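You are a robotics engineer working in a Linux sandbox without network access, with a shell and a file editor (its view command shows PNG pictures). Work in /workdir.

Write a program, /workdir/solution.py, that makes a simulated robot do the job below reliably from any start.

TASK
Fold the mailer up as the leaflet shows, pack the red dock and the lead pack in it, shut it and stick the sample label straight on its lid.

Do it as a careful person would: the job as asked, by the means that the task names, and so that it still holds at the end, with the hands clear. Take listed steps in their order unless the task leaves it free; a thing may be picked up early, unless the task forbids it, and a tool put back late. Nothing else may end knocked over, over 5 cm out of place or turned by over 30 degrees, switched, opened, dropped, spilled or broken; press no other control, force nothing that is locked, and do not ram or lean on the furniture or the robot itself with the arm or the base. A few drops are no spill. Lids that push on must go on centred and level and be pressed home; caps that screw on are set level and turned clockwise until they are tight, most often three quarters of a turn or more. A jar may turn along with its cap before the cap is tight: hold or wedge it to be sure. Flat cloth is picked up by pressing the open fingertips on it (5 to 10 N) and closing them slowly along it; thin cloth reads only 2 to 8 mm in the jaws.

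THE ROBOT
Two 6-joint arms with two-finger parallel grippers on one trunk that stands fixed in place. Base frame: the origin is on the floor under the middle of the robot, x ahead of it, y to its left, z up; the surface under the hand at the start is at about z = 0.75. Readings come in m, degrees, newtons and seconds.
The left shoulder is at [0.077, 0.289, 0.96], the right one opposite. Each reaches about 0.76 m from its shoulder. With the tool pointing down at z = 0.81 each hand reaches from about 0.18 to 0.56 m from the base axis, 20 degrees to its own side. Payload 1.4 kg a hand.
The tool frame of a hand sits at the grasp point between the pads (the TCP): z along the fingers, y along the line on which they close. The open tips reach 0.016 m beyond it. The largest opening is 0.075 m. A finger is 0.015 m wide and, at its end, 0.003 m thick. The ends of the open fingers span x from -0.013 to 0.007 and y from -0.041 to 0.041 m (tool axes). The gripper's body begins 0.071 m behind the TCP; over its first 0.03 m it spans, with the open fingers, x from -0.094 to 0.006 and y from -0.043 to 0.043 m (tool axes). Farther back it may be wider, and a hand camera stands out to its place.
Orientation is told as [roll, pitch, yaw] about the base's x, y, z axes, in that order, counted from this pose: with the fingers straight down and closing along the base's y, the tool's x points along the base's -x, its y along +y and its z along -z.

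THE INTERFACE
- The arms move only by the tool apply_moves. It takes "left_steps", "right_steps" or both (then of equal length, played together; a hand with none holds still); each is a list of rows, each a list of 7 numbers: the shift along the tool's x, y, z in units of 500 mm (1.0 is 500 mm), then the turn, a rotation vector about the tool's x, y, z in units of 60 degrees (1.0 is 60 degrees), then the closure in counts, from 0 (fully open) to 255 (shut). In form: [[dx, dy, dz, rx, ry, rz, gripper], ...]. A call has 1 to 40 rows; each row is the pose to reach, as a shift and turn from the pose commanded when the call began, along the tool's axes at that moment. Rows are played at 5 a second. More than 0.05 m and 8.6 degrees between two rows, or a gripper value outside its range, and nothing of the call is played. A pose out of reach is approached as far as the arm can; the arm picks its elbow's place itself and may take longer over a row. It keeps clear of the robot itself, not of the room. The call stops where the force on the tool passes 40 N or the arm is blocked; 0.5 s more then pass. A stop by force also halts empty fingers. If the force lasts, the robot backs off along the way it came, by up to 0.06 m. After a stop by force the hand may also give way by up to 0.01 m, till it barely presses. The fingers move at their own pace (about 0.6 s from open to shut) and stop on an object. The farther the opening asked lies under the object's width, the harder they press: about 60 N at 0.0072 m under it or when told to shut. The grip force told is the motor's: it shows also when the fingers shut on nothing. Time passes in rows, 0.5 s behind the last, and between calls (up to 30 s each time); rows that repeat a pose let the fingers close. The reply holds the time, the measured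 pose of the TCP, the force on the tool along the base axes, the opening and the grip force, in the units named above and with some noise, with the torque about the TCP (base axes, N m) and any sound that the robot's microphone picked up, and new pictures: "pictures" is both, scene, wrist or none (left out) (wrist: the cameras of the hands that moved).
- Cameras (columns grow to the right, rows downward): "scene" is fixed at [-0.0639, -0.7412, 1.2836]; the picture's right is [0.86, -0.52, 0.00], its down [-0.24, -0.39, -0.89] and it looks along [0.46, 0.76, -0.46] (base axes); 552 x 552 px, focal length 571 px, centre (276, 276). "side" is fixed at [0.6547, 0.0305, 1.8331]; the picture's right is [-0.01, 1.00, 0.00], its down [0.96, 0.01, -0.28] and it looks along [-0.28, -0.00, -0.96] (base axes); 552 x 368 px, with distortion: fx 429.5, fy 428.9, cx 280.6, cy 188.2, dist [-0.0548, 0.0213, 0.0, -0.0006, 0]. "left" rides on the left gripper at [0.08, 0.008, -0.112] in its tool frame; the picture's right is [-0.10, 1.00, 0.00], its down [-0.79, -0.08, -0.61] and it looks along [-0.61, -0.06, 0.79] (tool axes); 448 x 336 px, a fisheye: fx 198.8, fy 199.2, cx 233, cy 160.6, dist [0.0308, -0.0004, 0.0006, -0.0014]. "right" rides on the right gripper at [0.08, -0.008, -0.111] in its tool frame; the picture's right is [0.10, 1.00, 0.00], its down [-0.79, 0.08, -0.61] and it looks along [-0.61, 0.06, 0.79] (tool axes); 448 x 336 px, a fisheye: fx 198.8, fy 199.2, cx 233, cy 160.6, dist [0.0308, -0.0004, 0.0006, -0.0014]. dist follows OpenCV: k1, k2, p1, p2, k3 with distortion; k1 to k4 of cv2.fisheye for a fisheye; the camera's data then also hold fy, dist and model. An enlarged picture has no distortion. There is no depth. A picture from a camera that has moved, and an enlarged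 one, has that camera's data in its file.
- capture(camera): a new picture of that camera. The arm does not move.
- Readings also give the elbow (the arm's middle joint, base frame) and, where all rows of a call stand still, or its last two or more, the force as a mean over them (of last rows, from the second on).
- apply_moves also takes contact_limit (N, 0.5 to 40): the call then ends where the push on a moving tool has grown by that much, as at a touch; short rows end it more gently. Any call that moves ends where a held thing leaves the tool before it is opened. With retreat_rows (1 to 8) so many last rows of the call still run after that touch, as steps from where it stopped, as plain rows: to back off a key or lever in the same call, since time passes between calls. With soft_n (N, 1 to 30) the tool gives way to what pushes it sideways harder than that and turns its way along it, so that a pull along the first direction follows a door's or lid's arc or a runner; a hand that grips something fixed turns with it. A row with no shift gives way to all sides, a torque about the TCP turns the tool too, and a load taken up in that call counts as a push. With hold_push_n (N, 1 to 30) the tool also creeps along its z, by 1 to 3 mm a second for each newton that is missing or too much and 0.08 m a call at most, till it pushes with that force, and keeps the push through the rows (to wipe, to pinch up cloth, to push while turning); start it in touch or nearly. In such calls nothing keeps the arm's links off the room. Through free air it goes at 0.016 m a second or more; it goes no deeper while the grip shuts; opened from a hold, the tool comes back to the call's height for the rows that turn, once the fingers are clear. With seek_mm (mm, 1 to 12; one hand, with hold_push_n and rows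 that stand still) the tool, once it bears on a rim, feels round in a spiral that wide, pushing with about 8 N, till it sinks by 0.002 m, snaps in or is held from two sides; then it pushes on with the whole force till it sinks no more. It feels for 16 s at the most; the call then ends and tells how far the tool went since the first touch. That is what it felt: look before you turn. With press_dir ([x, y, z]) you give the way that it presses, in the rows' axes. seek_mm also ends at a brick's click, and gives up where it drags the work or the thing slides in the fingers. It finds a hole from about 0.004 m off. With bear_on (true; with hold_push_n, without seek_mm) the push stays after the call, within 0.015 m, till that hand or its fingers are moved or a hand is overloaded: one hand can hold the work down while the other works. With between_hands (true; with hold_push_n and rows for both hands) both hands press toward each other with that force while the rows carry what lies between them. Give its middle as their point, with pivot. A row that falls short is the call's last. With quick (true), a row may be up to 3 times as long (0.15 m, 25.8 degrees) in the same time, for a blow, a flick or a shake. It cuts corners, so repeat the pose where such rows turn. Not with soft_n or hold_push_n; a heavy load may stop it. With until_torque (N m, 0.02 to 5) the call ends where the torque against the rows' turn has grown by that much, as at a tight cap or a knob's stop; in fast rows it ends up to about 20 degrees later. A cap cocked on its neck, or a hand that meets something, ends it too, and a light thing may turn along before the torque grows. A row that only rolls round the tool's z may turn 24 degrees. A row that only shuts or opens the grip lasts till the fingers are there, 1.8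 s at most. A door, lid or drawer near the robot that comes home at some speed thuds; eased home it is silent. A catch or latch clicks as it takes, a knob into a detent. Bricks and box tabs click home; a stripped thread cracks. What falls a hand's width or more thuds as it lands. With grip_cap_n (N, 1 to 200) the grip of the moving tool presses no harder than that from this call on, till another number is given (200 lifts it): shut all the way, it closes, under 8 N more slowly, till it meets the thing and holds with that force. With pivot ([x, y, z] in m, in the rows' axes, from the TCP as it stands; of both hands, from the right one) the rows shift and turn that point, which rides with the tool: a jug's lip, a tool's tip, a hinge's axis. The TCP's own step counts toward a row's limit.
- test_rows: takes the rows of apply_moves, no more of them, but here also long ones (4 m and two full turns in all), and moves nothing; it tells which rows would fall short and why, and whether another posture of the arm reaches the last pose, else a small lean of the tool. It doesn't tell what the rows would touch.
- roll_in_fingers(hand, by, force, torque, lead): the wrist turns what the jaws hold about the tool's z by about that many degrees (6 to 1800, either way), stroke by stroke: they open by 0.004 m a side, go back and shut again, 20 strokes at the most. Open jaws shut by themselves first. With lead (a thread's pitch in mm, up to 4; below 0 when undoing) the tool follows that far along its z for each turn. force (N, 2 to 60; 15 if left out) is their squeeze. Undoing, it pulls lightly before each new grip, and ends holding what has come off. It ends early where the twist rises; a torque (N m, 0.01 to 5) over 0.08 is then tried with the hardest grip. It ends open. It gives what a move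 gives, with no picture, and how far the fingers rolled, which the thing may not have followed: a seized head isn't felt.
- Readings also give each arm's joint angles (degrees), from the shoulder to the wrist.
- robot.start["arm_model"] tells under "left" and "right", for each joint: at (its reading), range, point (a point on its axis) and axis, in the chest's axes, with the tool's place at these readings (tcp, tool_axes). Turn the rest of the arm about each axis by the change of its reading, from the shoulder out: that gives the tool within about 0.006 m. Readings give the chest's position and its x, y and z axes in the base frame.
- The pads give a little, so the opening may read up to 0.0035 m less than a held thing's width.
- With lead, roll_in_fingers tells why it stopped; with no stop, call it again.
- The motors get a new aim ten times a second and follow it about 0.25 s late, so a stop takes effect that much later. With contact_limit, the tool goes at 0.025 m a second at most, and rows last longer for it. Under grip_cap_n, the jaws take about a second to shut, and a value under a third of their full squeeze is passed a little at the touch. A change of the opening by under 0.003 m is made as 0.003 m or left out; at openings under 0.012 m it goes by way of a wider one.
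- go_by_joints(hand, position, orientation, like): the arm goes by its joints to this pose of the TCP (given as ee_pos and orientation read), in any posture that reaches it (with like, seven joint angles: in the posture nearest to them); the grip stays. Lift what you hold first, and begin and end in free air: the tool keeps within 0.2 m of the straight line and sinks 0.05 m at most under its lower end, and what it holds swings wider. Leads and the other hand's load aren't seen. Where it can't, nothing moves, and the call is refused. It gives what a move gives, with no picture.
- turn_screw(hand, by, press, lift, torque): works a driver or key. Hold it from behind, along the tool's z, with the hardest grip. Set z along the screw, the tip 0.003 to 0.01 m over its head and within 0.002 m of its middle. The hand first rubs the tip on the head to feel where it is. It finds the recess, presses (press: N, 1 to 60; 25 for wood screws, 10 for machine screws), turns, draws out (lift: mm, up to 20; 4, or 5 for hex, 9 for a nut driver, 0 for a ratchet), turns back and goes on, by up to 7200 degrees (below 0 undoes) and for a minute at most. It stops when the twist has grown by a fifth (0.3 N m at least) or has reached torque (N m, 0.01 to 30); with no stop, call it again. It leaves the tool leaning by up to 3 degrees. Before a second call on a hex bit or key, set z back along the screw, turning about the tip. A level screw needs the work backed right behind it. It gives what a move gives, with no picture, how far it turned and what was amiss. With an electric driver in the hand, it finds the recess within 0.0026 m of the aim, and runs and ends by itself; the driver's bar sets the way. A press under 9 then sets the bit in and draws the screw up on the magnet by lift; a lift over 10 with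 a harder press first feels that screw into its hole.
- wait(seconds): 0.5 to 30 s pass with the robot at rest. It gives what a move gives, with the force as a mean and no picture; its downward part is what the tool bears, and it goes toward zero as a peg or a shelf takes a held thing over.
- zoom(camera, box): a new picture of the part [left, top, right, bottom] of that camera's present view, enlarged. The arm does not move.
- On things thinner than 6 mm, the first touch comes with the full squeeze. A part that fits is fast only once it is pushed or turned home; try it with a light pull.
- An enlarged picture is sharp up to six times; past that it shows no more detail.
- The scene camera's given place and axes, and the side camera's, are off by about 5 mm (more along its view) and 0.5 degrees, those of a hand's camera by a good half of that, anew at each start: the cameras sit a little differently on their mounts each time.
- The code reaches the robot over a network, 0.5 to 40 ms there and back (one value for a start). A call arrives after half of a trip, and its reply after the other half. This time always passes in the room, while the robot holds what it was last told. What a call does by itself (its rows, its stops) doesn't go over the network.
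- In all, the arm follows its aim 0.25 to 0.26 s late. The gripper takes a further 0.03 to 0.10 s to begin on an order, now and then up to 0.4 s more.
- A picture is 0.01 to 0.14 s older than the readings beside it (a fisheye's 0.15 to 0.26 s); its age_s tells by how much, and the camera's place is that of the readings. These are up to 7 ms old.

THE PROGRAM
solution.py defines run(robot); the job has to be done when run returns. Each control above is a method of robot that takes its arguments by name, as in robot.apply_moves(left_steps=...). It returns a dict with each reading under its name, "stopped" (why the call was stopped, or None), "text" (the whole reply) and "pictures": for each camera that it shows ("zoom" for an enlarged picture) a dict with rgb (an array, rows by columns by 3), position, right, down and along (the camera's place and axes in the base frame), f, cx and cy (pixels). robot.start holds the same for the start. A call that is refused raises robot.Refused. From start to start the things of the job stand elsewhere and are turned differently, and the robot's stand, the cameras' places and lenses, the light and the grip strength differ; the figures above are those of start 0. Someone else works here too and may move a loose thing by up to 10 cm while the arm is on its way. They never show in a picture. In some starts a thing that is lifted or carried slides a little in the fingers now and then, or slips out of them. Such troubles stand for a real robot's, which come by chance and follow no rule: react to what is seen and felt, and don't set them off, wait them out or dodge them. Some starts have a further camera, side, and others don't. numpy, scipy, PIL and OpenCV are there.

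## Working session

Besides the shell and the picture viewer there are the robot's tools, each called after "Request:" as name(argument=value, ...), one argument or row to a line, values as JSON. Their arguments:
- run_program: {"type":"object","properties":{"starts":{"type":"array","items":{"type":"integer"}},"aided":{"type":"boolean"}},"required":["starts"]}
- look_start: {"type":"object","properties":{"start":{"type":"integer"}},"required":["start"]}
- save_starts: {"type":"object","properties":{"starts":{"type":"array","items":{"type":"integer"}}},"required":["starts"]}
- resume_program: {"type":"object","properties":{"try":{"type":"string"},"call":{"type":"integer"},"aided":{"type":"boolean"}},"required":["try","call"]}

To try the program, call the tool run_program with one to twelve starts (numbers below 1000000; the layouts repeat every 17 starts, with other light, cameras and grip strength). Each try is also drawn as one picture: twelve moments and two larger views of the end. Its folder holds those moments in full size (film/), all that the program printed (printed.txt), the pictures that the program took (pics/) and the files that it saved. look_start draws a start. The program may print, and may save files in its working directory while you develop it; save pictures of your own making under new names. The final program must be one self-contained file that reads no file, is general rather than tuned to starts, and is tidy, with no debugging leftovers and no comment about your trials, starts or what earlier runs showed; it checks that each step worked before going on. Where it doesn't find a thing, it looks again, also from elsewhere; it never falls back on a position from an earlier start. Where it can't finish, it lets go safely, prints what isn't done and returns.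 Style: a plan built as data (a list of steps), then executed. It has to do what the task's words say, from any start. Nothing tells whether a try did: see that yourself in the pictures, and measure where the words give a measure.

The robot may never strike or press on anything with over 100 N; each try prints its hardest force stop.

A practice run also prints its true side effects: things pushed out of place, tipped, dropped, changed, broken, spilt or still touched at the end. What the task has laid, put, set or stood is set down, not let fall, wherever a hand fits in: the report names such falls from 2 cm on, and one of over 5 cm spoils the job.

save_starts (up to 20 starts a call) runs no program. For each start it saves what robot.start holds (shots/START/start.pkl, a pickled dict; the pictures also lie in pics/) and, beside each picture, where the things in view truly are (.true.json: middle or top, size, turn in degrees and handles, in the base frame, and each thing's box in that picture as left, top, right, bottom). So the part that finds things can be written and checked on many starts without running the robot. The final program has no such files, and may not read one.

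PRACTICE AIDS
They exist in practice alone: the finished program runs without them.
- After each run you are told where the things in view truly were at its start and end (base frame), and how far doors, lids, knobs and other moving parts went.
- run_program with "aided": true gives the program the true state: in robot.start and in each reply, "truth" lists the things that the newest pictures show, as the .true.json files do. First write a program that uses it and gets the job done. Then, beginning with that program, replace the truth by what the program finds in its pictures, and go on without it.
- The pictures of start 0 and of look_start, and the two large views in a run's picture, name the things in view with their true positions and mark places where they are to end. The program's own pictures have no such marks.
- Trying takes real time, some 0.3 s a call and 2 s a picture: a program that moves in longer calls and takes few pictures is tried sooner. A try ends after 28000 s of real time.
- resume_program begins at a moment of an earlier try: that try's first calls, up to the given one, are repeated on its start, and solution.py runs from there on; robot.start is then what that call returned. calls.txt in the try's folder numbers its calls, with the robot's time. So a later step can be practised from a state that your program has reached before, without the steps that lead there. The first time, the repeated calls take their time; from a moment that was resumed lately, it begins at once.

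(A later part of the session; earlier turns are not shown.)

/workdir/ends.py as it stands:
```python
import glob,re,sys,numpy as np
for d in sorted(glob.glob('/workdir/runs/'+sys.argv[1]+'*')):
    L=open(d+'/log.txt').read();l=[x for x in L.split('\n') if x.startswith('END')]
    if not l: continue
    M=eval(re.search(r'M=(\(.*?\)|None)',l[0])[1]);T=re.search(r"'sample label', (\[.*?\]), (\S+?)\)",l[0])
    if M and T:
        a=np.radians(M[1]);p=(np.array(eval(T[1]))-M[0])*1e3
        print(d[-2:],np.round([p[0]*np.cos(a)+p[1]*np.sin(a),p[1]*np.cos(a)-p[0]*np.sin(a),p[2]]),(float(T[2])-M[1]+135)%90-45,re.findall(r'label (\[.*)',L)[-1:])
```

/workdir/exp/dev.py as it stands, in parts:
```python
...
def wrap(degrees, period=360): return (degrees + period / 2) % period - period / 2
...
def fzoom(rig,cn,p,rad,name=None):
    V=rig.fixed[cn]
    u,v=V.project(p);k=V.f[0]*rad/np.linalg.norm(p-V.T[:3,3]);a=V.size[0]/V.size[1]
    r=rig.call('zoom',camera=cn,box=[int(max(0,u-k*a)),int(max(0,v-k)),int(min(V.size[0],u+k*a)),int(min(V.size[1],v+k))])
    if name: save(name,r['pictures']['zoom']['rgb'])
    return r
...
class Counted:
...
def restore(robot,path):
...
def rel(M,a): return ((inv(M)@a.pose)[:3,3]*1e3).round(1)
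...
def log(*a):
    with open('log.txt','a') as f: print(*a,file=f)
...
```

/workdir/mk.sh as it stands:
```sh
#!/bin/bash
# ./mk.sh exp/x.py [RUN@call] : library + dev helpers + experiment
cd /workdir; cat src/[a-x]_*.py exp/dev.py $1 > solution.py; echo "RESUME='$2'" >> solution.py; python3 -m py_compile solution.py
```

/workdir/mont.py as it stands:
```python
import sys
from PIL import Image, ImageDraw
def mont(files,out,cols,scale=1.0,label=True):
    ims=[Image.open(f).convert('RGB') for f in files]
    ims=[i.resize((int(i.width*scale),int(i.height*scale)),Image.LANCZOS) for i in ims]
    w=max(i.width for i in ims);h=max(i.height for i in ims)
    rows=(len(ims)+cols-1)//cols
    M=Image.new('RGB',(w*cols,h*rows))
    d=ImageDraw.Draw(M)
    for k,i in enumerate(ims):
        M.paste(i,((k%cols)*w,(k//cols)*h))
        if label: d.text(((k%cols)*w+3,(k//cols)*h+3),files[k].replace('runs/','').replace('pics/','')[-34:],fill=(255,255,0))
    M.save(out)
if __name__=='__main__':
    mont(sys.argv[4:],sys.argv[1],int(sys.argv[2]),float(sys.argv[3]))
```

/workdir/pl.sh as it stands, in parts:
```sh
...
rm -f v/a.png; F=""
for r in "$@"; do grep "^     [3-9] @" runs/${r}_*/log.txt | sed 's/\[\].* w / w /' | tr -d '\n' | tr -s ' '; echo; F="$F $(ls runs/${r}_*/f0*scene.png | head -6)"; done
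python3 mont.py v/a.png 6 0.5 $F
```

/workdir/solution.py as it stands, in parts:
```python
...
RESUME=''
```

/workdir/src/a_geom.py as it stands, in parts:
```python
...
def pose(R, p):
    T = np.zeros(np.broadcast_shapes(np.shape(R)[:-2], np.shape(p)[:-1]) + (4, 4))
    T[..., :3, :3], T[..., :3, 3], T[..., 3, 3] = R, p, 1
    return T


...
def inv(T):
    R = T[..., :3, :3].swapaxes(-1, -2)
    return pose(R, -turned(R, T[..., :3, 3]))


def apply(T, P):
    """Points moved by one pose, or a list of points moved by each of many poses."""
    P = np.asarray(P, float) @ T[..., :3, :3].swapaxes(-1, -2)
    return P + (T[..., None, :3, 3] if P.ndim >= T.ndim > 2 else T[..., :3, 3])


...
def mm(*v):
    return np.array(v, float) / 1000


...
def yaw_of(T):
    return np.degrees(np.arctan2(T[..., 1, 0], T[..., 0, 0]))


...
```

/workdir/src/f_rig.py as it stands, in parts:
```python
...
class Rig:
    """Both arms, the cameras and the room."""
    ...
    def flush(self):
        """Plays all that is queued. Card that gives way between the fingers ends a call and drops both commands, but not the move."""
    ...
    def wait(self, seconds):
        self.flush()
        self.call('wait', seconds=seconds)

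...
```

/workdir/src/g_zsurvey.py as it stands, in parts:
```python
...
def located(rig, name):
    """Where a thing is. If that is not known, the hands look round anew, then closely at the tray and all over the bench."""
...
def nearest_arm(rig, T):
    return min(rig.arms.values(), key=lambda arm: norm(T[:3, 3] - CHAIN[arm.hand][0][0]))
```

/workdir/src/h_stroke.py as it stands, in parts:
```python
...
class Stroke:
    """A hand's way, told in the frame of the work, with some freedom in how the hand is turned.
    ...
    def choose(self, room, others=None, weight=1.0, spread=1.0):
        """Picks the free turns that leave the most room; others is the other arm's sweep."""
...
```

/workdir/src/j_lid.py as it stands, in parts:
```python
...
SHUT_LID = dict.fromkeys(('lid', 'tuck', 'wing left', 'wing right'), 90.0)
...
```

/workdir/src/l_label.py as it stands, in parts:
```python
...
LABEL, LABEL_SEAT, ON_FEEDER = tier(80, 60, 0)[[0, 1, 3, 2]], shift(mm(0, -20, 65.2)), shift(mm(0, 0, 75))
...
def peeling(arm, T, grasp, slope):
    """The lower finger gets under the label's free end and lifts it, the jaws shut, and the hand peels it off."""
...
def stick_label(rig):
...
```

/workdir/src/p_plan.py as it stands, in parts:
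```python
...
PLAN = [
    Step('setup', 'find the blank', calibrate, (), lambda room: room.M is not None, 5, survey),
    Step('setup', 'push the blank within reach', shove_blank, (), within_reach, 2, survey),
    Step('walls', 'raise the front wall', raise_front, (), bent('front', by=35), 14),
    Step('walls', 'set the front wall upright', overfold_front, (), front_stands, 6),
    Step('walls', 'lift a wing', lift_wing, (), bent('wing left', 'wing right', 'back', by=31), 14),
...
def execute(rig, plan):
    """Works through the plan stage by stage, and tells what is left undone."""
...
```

```bash
cd /workdir; python3 ends.py 114; grep -v "^     \|feel\|^  key\|^why\|offset" runs/114_start118/log.txt | grep "^##\|^==\|TROUBLE\|find label\|place\|close\|shoved" | sed 's/ q[0-9.]*\/[0-9].* M / M /' | tr '\n' '|' | sed 's/|## /\n/g' | cut -c1-210 | tr -s ' '
```

```text
18 [-506.  208.   74.] -6.0 []
35 [-481.  100.   74.] 6.0 []
53 [ -3. -18.  63.] 0.0 ['[ 3.7  1.2 -2.3 -0.1 -2.1 -0. ]']
55 [  1. -21.  63.] 1.0 ['[ 6.7 -0.9 -1.7  0.  -2.3  0.7]']
56 [  2. -16.  63.] 0.0 ['[ 7.1  7.2 -2.3 -0.4 -2.2  0.2]']
57 [ -4. -15.  63.] 0.0 ['[-0.2  3.8 -2.7 -0.4 -2.   0.2]']
59 [ -5. -18.  63.] 0.0 ['[-0.   3.6 -2.9  0.  -2.2  0.5]']
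62 [ -2. -20.  63.] 0.0 ['[ 2.   0.9 -1.3  0.1 -2.1  0.1]']
63 [ -9. -12.  63.] 0.0 ['[-5.4 10.3 -2.6 -0.2 -1.9  0.1]']
64 [ -2. -20.  63.] 1.0 ['[ 1.   2.9 -3.1  0.1 -1.9  0.2]']
65 [ -0. -19.  63.] 0.0 ['[ 3.7 -3.  -2.4 -0.1 -2.2  0.3]']
67 [ -9. -13.  63.] 0.0 ['[-5.5  6.3 -1.5 -0.5 -2.5 -0.2]']
## find the blank| find label 3.7
push the blank within reach| shoved [ 0.012 -0.08 ] M=([0.316, 0.281, 0.751], 34.0, 0)
find the blank| find label 3.7
raise the front wall|TROUBLE a move fell short: stopped in row 8 (right hand): the arm was blocked; the commanded pose is now the measured one|== @100 t139 M 282 262 34
raise the front wall|== @115 t164 M 272 259 32
raise the front wall|== @131 t196 M 279 260 33
raise the front wall| place 41.0 378.4 2.33 [0.353 0.289] 50|== @142 t216 M 352 286 49| find label 3.7
raise the front wall| place 40.2 40.8 1.31 [0.357 0.285] 51| place 103.3 132.7 2.18 [0.275 0.363] 3|== @163 t255 M 274 358 2| find label 3.7
raise the front wall| place 43.5 72.0 3.77 [0.346 0.298] 47|== @183 t288 M 348 301 47| find label 3.7
raise the front wall| place 41.3 41.9 1.41 [0.349 0.296] 46| place 110.9 139.3 2.45 [0.292 0.333] 15|== @203 t325 M 290 332 15| find label 3.7
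raise the front wall|TROUBLE a move fell short: stopped in row 38 (right hand): the arm was blocked; the commanded pose is now the measured one|== @224 t362 M 289 332 14
raise the front wall| place 43.6 66.7 2.44 [0.344 0.305] 45|== @239 t390 M 286 330 13
raise the front wall| place 40.7 73.3 2.77 [0.358 0.284] 52|== @250 t410 M 357 285 52| find label 3.7
raise the front wall| place 37.4 40.3 2.24 [0.363 0.278] 50| place 90.0 135.8 2.66 [0.387 0.171] 77|== @271 t446 M 376 213 68| find label 3.7
raise the front wall|TROUBLE the right hand lost its way|== @298 t481 M 376 214 68
set the front wall upright|== @316 t522 M 376 214 68
raise the back wall| place 49.0 43.4 7.0 [0.331 0.33 ] 28|== @326 t545 M 327 327 28| find label 3.7
raise the back wall| place 43.9 40.1 0.44 [0.31 0.327] 28|== @357 t616 M 326 327 28
fold in the left back ear|== @375 t653 M 327 327 28
fold in the right back ear| place 15.9 45.4 2.28 [0.365 0.212] 3|== @387 t678 M 368 215 3| find label 3.7
fold in the right back ear|== @416 t723 M 366 215 3
fold in the left front ear|== @435 t757 M 368 212 4
fold in the right front ear|== @454 t790 M 369 211 4
kink the right flap|== @470 t815 M 369 211 4
straighten the front wall|== @480 t839 M 369 212 4
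straighten the back wall|== @490 t864 M 369 211 4
roll in the right wall|== @532 t928 M 361 209 13
kink the left flap|== @551 t956 M 360 211 14
roll in the left wall| place 5.1 16.2 3.11 [0.399 0.221] -6|== @561 t977 M 398 221 -6| find label 3.7
roll in the left wall|== @597 t1030 M 398 221 -7
bend the tuck|== @618 t1071 M 396 224 -9
crease the left wing| place 5.7 5.9 4.29 [0.456 0.179] 14|== @628 t1092 M 456 179 14
crease the left wing|== @648 t1122 M 458 176 6
crease the left wing|== @666 t1154 M 458 175 6
bend the right wing| place 9.3 8.6 1.92 [0.419 0.194] -10|== @676 t1174 M 422 190 -10
bend the right wing|== @690 t1204 M 420 190 -10
crease the right wing|== @709 t1236 M 423 191 -6
place the mailer for packing| find label 3.7| place 4.8 86.8 0.29 [0.403 0.206] -24|== @733 t1269 M 404 207 -24
place the mailer for packing| place 5.0 3.0 0.29 [0.405 0.204] -27|== @738 t1273 M 403 207 -24
pack the pack| close [-6.6 4.1] -0.8|== @758 t1302 M 403 206 -24
pack the dock|TROUBLE no hand gets at the dock|== @766 t1310 M 404 207 -24
pack the dock| find label 3.7|TROUBLE no hand gets at the dock|== @784 t1327 M 403 207 -24
pack the dock| find label 3.7|TROUBLE no hand gets at the dock|== @802 t1344 M 403 207 -24
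pack the dock| find label 3.7|TROUBLE no hand gets at the dock|== @820 t1361 M 403 207 -24
pack the dock| find label 3.7|TROUBLE no hand gets at the dock|== @838 t1378 M 403 207 -24
pack the dock| find label 3.7|TROUBLE no hand gets at the dock|== @856 t1395 M 403 207 -24|
```

```bash
cd /workdir && grep -v "^     \|feel\|^  key\|^why\|offset" runs/114_start135/log.txt | grep "^##\|^==\|TROUBLE\|find label\|place\|close\|shoved" | sed 's/ q[0-9.]*\/[0-9].* M / M /' | tr '\n' '|' | sed 's/|## /\n/g' | cut -c1-210 | tr -s ' '; grep -B6 "blocked" runs/114_start1{18,35}/log.txt | grep -v TROUB | cut -c27-170 | head -60
```

```text
## find the blank| find label 3.8
push the blank within reach| shoved [ 0.012 -0.08 ] M=([0.317, 0.279, 0.751], 34.0, 0)
find the blank| find label 3.8
raise the front wall|TROUBLE a move fell short: stopped in row 8 (right hand): the arm was blocked; the commanded pose is now the measured one|== @100 t134 M 304 279 35
raise the front wall|== @118 t161 M 304 280 36
set the front wall upright|== @136 t202 M 303 280 36
lift a wing| place 47.3 75.4 3.94 [0.275 0.32 ] 24| place 272.1 1843.4 3.24 [0.432 0.178] -47|== @148 t233 M 272 318 25| find label 3.8
lift a wing| place 44.0 39.8 0.7 [0.31 0.339] 27| place 428.3 1672.3 2.53 [0.434 0.147] -36|== @168 t274 M 310 342 27| find label 3.8
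lift a wing| place 44.3 42.9 0.51 [0.308 0.339] 28| place 255.6 2595.5 3.44 [0.424 0.18 ] -45| place 44.6 126.0 2.61 [0.224 0.287] 1|== @188 t316 M 287 327 20| find label 3.8
lift a wing|== @215 t356 M 284 325 19
lift a wing|TROUBLE a move fell short: stopped in row 8 (right hand): the arm was blocked; the commanded pose is now the measured one|== @228 t382 M 283 324 18
lift a wing|TROUBLE a move fell short: stopped in row 8 (right hand): the arm was blocked; the commanded pose is now the measured one|== @241 t408 M 283 324 18
lift a wing|== @256 t435 M 280 322 17
raise the back wall| place 49.0 40.3 1.18 [0.314 0.335] 28|== @266 t457 M 312 332 28| find label 3.8
raise the back wall| place 47.7 39.9 0.81 [0.316 0.334] 29|== @297 t529 M 309 332 29
fold in the left back ear|== @315 t565 M 308 331 29
fold in the right back ear| place 16.9 47.0 2.53 [0.365 0.202] 9|== @327 t590 M 365 208 10| find label 3.8
fold in the right back ear|== @356 t636 M 364 207 10
fold in the left front ear| place 29.9 35.3 0.71 [0.339 0.247] 0|== @366 t657 M 339 248 0| find label 3.8
fold in the left front ear|== @395 t702 M 343 245 2
fold in the right front ear|== @415 t738 M 343 244 2
kink the right flap|== @432 t763 M 343 243 2
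straighten the front wall|== @444 t789 M 342 244 2
straighten the back wall|== @455 t814 M 342 243 2
roll in the right wall| place 12.6 21.8 1.27 [0.397 0.188] 5|== @466 t841 M 398 186 5| find label 3.8
straighten the back wall|== @486 t874 M 395 185 5
roll in the right wall|== @527 t940 M 397 186 7
kink the left flap|== @544 t967 M 397 186 8
kink the left flap|== @559 t991 M 397 186 8
roll in the left wall| place 4.7 11.7 0.97 [0.413 0.208] 5|== @569 t1010 M 410 207 4| find label 3.8
roll in the left wall|== @606 t1068 M 413 209 4
bend the tuck| place 6.2 4.9 2.02 [0.398 0.227] -7|== @616 t1088 M 395 227 -7
bend the tuck|== @637 t1130 M 391 228 -10
crease the left wing| place 6.1 6.6 4.6 [0.427 0.191] 13|== @647 t1150 M 430 191 13
crease the left wing|== @663 t1177 M 429 190 13
bend the right wing|== @680 t1208 M 429 188 13
crease the right wing|== @700 t1240 M 430 189 13
place the mailer for packing| place 11.8 575.5 0.29 [0.366 0.251] -45|== @710 t1260 M 367 254 -45
place the mailer for packing| place 8.0 9.8 0.29 [0.362 0.243] -35|== @721 t1278 M 358 242 -36
place the mailer for packing| place 9.3 7.8 0.29 [0.396 0.224] -40|== @726 t1283 M 359 240 -36
pack the pack| close [-2.4 3.4] -1.2|== @745 t1310 M 359 240 -36
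pack the dock| close [-7.2 1.7] -0.3|== @768 t1342 M 359 240 -36
place the mailer for the label| find label 3.8| find label 3.8| find label 3.8| find label 3.8| find label 3.8| find label 3.8| find label 3.8| find label 3.8|TROUBLE the label is not to be seen
place the mailer for the label| find label 3.8| find label 3.8| find label 3.8| find label 3.8| find label 3.8| find label 3.8| find label 3.8| find label 3.8|TROUBLE the label is not to be seen
place the mailer for the label| find label 3.8| find label 3.8| find label 3.8| find label 3.8| find label 3.8| find label 3.8| find label 3.8| find label 3.8|TROUBLE the label is not to be seen
  key 10 room 0.0  strain 1.3 [ 62.  60.  59.  55.  86. 117.] other 0.0
  key 11 room 0.0  strain 1.3 [ 62.  60.  57.  57.  85. 116.] other 0.0
  key 12 room 0.0  strain 1.1 [ 63.  58.  68.  48.  86. 117.] other 0.0
  key 13 room 0.0  strain 1.1 [ 63.  54.  67.  53.  86. 117.] other 0.0
why left [-0.3  0.9 -0.1  0.4 -0.1]
   plan left 1 0.0 [0. 0. 0. 0. 0.] 0.14 [-1.1 -3.8  0.9 -2.1 -2.1]
   ! 88 stopped in row 3 (right hand): the arm was blocked; the commanded pose is now the measured one
   ! 91 stopped in row 8 (right hand): the arm was blocked; the commanded pose is now the measured one

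  key 2 room 0.0  strain 0.0  other 0.7
  key 3 room 0.0  strain 0.0  other 0.7
  key 4 room 0.1  strain 0.0  other 0.7
  key 5 room 0.0  strain 0.0  other 0.7
  key 6 room 0.0  strain 0.0  other 0.7
   plan left 1 0.0 [0. 0. 0. 0. 0.] 0.24 [ 3.1 -0.2 -1.1 -1.4 -2.3]
   ! 214 stopped in row 38 (right hand): the arm was blocked; the commanded pose is now the measured one

  key 10 room 0.0  strain 1.3 [ 62.  60.  59.  55.  86. 117.] other 0.0
  key 11 room 0.0  strain 1.3 [ 62.  60.  57.  57.  86. 116.] other 0.0
  key 12 room 0.0  strain 1.2 [ 63.  58.  68.  48.  86. 117.] other 0.0
  key 13 room 0.0  strain 1.1 [ 63.  54.  67.  53.  86. 117.] other 0.0
why left [-0.4  0.5 -0.6  0.2  0.2]
   plan left 0 0.0 [0. 0. 0. 0. 0.] 0.36 [ 2.9 -1.  -1.2 -2.3 -1.6]
   ! 88 stopped in row 39 (right hand): the arm was blocked; the commanded pose is now the measured one
   ! 91 stopped in row 8 (right hand): the arm was blocked; the commanded pose is now the measured one

     11 @207 [-0.  4. -4.] [1.6] 32 [27] 86/-0/32/0 w 50 50
     11 @208 [-1.  4. -5.] [0.2] 33 [27] 86/-0/33/0 w 50 50
     11 @209 [-1.  4. -4.] [-1.3] 33 [27] 86/-0/33/0 w 50 50
== @215 t356 q0.65/1 front=85 FEL=-5 FER=-6 WL=11 M 284 325 19
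## lift a wing
   plan left 0 0.0 [0. 0. 0. 0. 0.] 0.19 [-0.  -3.5  1.1 -1.  -2.1]
   ! 216 stopped in row 38 (right hand): the arm was blocked; the commanded pose is now the measured one
   ! 219 stopped in row 8 (right hand): the arm was blocked; the commanded pose is now the measured one
== @228 t382 q0.64/1 front=85 FEL=-5 FER=-6 WL=12 M 283 324 18
## lift a wing
   plan left 0 0.0 [0. 0. 0. 0. 0.] 0.11 [-0.1 -3.8  1.  -0.7 -2.1]
   ! 229 stopped in row 38 (right hand): the arm was blocked; the commanded pose is now the measured one
   ! 232 stopped in row 8 (right hand): the arm was blocked; the commanded pose is now the measured one
```

```bash
cd /workdir && for d in runs/114_*; do echo $d $(grep -A1 "stick the label" $d/log.txt | grep "plan left (" | tail -1); done; for s in 163 167; do grep -A30 "stick the label" runs/114_start$s/log.txt | sed 's/\[\].* w / w /' | cut -c1-150 | grep -v "label fits" | head -22; done; cat src/g_track.py | sed -n '/^def hand_error/,/^def /p'
```

```text
runs/114_start118
runs/114_start135
runs/114_start153 plan left (1, 0) 42 0.0 [0.]
runs/114_start155 plan left (1, 0) 42 0.0 [0.]
runs/114_start156 plan left (-1, -15) 70 0.23 [0.9]
runs/114_start157 plan left (-1, -15) 70 0.14 [1.5]
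runs/114_start159 plan left (-1, -15) 70 0.0 [0.]
runs/114_start162 plan left (1, 0) 42 0.0 [0.]
runs/114_start163 plan left (-1, -15) 70 0.05 [0.1]
runs/114_start164 plan left (1, 0) 42 0.0 [0.]
runs/114_start165 plan left (1, 15) 42 0.0 [0.]
runs/114_start167 plan left (-1, 0) 70 0.0 [0.]
## stick the label on
   plan left (-1, -15) 70 0.05 [0.1]
   find label 1.2
   close [-1.3 -3. ] -0.1
   label [-0.2 -0.   0.3  0.7  1.3  0.4]
     3 @661 [2. 1. 2.]  w 42 43
     4 @662 [ 0. -1. -0.]  w 20 20
     5 @663 [-2.  3. -1.]  w 7 8
     6 @664 [-2.  3.  0.]  w 0 0
     7 @665 [-2.  3. -0.]  w 0 0
   plan left 0.0 [0.] 0.03 [ 0.   0.2  0.6  0.3 -0.1]
   near 0.72 [-0.1 -1.   1.3] [0.4 0.9 0.3]
     1 @671 [-1.  1.  1.]  w 0 0
     2 @672 [1. 1. 3.]  w 0 0
     3 @673 [-0.  1.  1.]  w 0 0
     4 @674 [ 0. -0.  1.]  w 0 0
     5 @675 [-2.  0. -1.]  w 0 0
   near 0.56 [ 1.6 -0.   2.5] [0.5 1.  0.3]
== @685 t1209 q0.72/1 back=90 BEL=90 BER=90 front=90 FEL=90 FER=90 IL=90(84) IR=90 lid=90 OL=90 OR=90 TL=90(95) TR=90 tuck=90 WL=90(96) WR=90(96) M 37
   label [-5.9 10.3 -2.  -0.1 -1.1  0.1]
## press the label down
   plan left 0.0 [0. 0. 0.]
## stick the label on
   plan left (-1, 0) 70 0.0 [0.]
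   find label 0.9
   close [-5.1 -2.5] -1.0
   label [-0.  -0.1  0.2  0.5 -0.1  0.2]
     3 @674 [ 3. -0.  5.]  w 42 43
     4 @675 [-0.  1.  3.]  w 20 20
     5 @676 [-4.  0.  2.]  w 8 8
     6 @677 [-10.  -1.  -3.]  w 0 0
     7 @678 [-9. -1. -3.]  w 0 0
   plan left 0.05 [-0.1] 0.05 [ 0.7 -0.2  0.8  0.2 -0.3]
   near 0.66 [-2.1  1.9 -3.6] [1.  1.2 0.1]
     1 @684 [-0.  0. -1.]  w 0 0
     2 @685 [ 1. -2.  6.]  w 0 0
     3 @686 [ 2. -3.  3.]  w 0 0
     4 @687 [ 1. -1. -0.]  w 0 0
     5 @688 [-0. -1. -0.]  w 0 0
   near 0.63 [ 1.3  0.8 -0.1] [0.2 1.3 0.3]
== @700 t1226 q0.70/1 back=90 BEL=90 BER=90 front=90 FEL=90 FER=90 IL=90(84) IR=90 lid=89 OL=90 OR=90 TL=90(95) TR=90 tuck=90 WL=90(96) WR=90(96) M 42
   label [-6.3  5.2 -2.1  0.1 -2.3 -0. ]
## press the label down
   plan left 0.0 [0. 0. 0.]
def hand_error(rig, arm, least=0.2):
    """The move from where a hand is thought to be to where its camera sees it against the mailer."""
    room, clue = rig.room, clues_of(rig, rig.hand_view(arm), slack=(0.004, 0.8))
    dump(rig, 'near', [clue], tip=arm.pose)  # DEV
    thought = clue.view.T.copy()
    sure = fit_edges([clue], room.M, room.folds, [], reaches=(12, 8, 5, 3, 2), anchor=1e-5)[2]
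    error = clue.view.T @ inv(thought)
    log('   near', round(sure, 2), ((error @ arm.pose - arm.pose)[:3, 3] @ room.M[:3, :3] * 1e3).round(1), np.degrees(log_rot(error[:3, :3])).round(1))  # DEV
    if sure < least:
        raise Trouble('the mailer is not as it was')
    return error
```

```bash
cd /workdir && cat > exp/lay.py <<'E'
def main(robot):
    rig=restore(robot,RESUME)[0] if RESUME else Rig(Counted(robot))
    if not RESUME: execute(rig,PLAN[:1]);located(rig,'label');rig.wait(0.5);log('CK',rig.robot.n)
    room=rig.room;T=located(rig,'label')@ON_FEEDER;LABEL_SEAT[2,3]=0.0016;SHUT_LID.clear()
    arm=nearest_arm(rig,T);_lay=laying
    def lay(*a): s=_lay(*a);s.touching=('bench',);return s
    _pin=pinning
    def pin(*a):
        S=_pin(*a)
        for s in S: s.touching=('bench',)
        return S
    G=globals();G['laying']=lay;G['pinning']=pin
    for grasp in GRASPS:
        stroke=peeling(arm,T,grasp,SLOPE).choose(room);stroke.slope=SLOPE
        if max(stroke.tight,lay(arm,room,grasp).choose(room).tight)<0.8: break
    G['label_ways']=lambda rig:[(0,stroke,stroke,grasp)]
    def tl(r):
        t=[t for t in r['truth'] if t['name']=='sample label']
        if t: log('LABEL',(apply(inv(LASTM[0]),np.array(t[0]['centre']))*1e3).round(),wrap(t[0]['yaw']-yaw_of(LASTM[0]),90).round(),'tip',rel(room.M,arm))
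    def snap(rig):
        rig.flush();tl(fzoom(rig,'scene',arm.pose[:3,3]+room.M[:3,:3]@mm(20,0,-15),0.06,'f%03d_scene'%rig.robot.n))
    G['snap']=snap;_s=Stroke.sight
    def sight(s,rig): _s(s,rig);snap(rig)
    Stroke.sight=sight
    stick_label(rig);rig.wait(1);tl(rig.reply)
GRASPS,SLOPE=[(-1,0),(-1,-15),(-1,15),(1,0)],70
E
./mk.sh exp/lay.py
```

```text
(no output)
```

Request:
run_program(
  starts=[167],
  aided=true,
)

```text
start 167: the program ran to its end; ended at 102 s after 87 calls; force stops 0; side effects: none; picture: runs/115_start167/film.png
truly, at the start (base frame, m): mailer middle [0.462, 0.048, 0.751], turned -126.0 degrees; red dock middle [0.529, -0.246, 0.778], turned 157.0 degrees; mailer inside top [0.465, 0.046, 0.752], turned -126.0 degrees; lead pack middle [0.488, -0.33, 0.764], turned 151.0 degrees; sample label middle [0.478, 0.387, 0.825], turned -117.0 degrees; mailer right inner wall middle [0.355, -0.097, 0.751], turned to -0.0 degrees (shut 90.0, open 0.0); mailer right wall top middle [0.375, -0.07, 0.751], turned to -0.0 degrees (shut 90.0, open 0.0); mailer right outer wall middle [0.395, -0.043, 0.751], turned to -0.0 degrees (shut 90.0, open 0.0); mailer right front ear middle [0.336, 0.015, 0.751], turned to -0.0 degrees (shut 90.0, open 0.0); mailer right back ear middle [0.468, -0.081, 0.751], turned to 0.0 degrees (shut 90.0, open 0.0); mailer front wall middle [0.395, 0.097, 0.751], turned to 0.0 degrees (shut 90.0, open 0.0); mailer right lid wing middle [0.538, -0.127, 0.751], turned to 0.0 degrees (shut 90.0, open 0.0); sample tray middle [0.509, -0.287, 0.756], turned 154.0 degrees; mailer left front ear middle [0.456, 0.178, 0.751], turned to -0.0 degrees (shut 90.0, open 0.0); mailer back wall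 middle [0.529, -0.001, 0.751], turned to -0.0 degrees (shut 90.0, open 0.0); mailer left outer wall middle [0.529, 0.14, 0.751], turned to -0.0 degrees (shut 90.0, open 0.0)
truly, at the end (base frame, m): mailer middle [0.461, 0.049, 0.751], turned -126.0 degrees; red dock middle [0.529, -0.246, 0.778], turned 157.0 degrees; mailer inside top [0.464, 0.047, 0.752], turned -126.0 degrees; lead pack middle [0.488, -0.33, 0.764], turned 151.0 degrees; sample label middle [0.446, 0.039, 0.752], turned -126.0 degrees; mailer front wall middle [0.394, 0.098, 0.751], turned to 0.0 degrees (shut 90.0, open 0.0); mailer right outer wall middle [0.394, -0.042, 0.751], turned to 0.0 degrees (shut 90.0, open 0.0); mailer right front ear middle [0.336, 0.016, 0.751], turned to 0.0 degrees (shut 90.0, open 0.0); mailer right back ear middle [0.467, -0.08, 0.751], turned to 0.0 degrees (shut 90.0, open 0.0); mailer right wall top middle [0.374, -0.07, 0.751], turned to -0.0 degrees (shut 90.0, open 0.0); mailer back wall middle [0.528, 0.0, 0.751], turned to -0.0 degrees (shut 90.0, open 0.0); mailer left front ear middle [0.455, 0.179, 0.751], turned to 0.1 degrees (shut 90.0, open 0.0); mailer right inner wall middle [0.354, -0.097, 0.751], turned to -0.0 degrees (shut 90.0, open 0.0); mailer left outer wall middle [0.528, 0.141, 0.751], turned to 0.1 degrees (shut 90.0, open 0.0); mailer right lid wing middle [0.538, -0.126, 0.751], turned to 0.0 degrees (shut 90.0, open 0.0); mailer lid middle [0.594, -0.048, 0.751], turned to -0.0 degrees (shut 90.0, open 0.0)
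truly, parts that move: mailer right inner wall turns from 90 (shut) to 0 (open) degrees: -0 at the start, -0 to -0 on the way, -0 at the end; mailer right wall top turns from 90 (shut) to 0 (open) degrees: -0 at the start, -0 to -0 on the way, -0 at the end; mailer right outer wall turns from 90 (shut) to 0 (open) degrees: -0 at the start, -0 to -0 on the way, 0 at the end; mailer right front ear turns from 90 (shut) to 0 (open) degrees: -0 at the start, -0 to -0 on the way, 0 at the end; mailer right back ear turns from 90 (shut) to 0 (open) degrees: 0 at the start, 0 to 0 on the way, 0 at the end; mailer front wall turns from 90 (shut) to 0 (open) degrees: 0 at the start, 0 to 0 on the way, 0 at the end; mailer right lid wing turns from 90 (shut) to 0 (open) degrees: 0 at the start, 0 to 0 on the way, 0 at the end; mailer left front ear turns from 90 (shut) to 0 (open) degrees: -0 at the start, -0 to 0.1 on the way, 0.1 at the end
```

```bash
cd /workdir && d=$(ls -d runs/115_*); grep -A50 "^CK" $d/log.txt | sed 's/\[\].* w / w /' | cut -c1-110; rm -f v/a.png; python3 mont.py v/a.png 5 0.6 $(ls $d/f*_scene.png | tail -n +4)
```

```text
CK 44
   plan left (-1, 0) 70 0.0 [0.]
   find label 0.8
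   close [-8.3 -3.2] -0.2
   label fits [0.55 0.61 0.82 0.82 0.99 0.99 0.99 0.99]
   label fits [0.49 0.52 0.55 0.73 0.81 0.92 0.92 0.95 0.98 1.   1.  ]
   label [ 0.2  0.1 -0.4  0.6  0.   0.1]
     3 @51 [ 2. -1.  5.]  w 42 43
LABEL [-187.  283.   76.] 9.0 tip [-206.5  284.7   73. ]
     4 @53 [ 4. -0.  4.]  w 20 20
LABEL [-187.  283.   77.] 9.0 tip [-217.7  282.6   73.4]
     5 @55 [-0. -2. -2.]  w 7 8
LABEL [-183.  284.   85.] 9.0 tip [-216.1  284.4   82.3]
     6 @57 [-5. -2. -7.]  w 0 0
LABEL [-181.  285.   88.] 8.0 tip [-212.8  285.1   87.4]
     7 @59 [-6. -3. -6.]  w 0 0
LABEL [-181.  285.   88.] 8.0 tip [-212.5  285.6   87.1]
   plan left 0.0 [0.] 0.04 [ 0.3 -0.2  0.5  0.3  0.2]
   near 0.61 [-5.6 -0.5 -4.4] [ 0.2  0.3 -0.2]
LABEL [ 22. -18.  66.] 0.0 tip [ 13.5 -19.1  91.6]
     1 @68 [2. 1. 0.]  w 0 0
LABEL [ 19. -19.  40.] -1.0 tip [ 10.9 -20.7  64.6]
     2 @70 [ 3. -0.  5.]  w 0 0
LABEL [ 10. -17.  31.] 0.0 tip [ -3.6 -19.4  50.5]
     3 @72 [ 0. -0.  1.]  w 0 0
LABEL [  5. -16.  27.] -1.0 tip [-11.5 -19.5  41.8]
     4 @74 [ 0. -0.  2.]  w 0 0
LABEL [  0. -17.  20.] -1.0 tip [-18.6 -19.3  26.8]
     5 @76 [-1. -0. -1.]  w 0 0
LABEL [ -1. -17.  13.] 0.0 tip [-21.5 -19.4  14.2]
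   near 0.52 [ 2.5 -0.3 -1.4] [-0.3  0.6 -0.2]
LABEL [ -0. -16.  13.] 0.0 tip [-21.3 -19.6  14.2]
LABEL [ -0. -16.  13.] 0.0 tip [-21.2 -19.5  14.1]
LABEL [ -6. -17.   2.] 0.0 tip [-53.8 -19.7  53. ]
LABEL [ -6. -17.   2.] 0.0 tip [-54.9 -20.   52.5]
```

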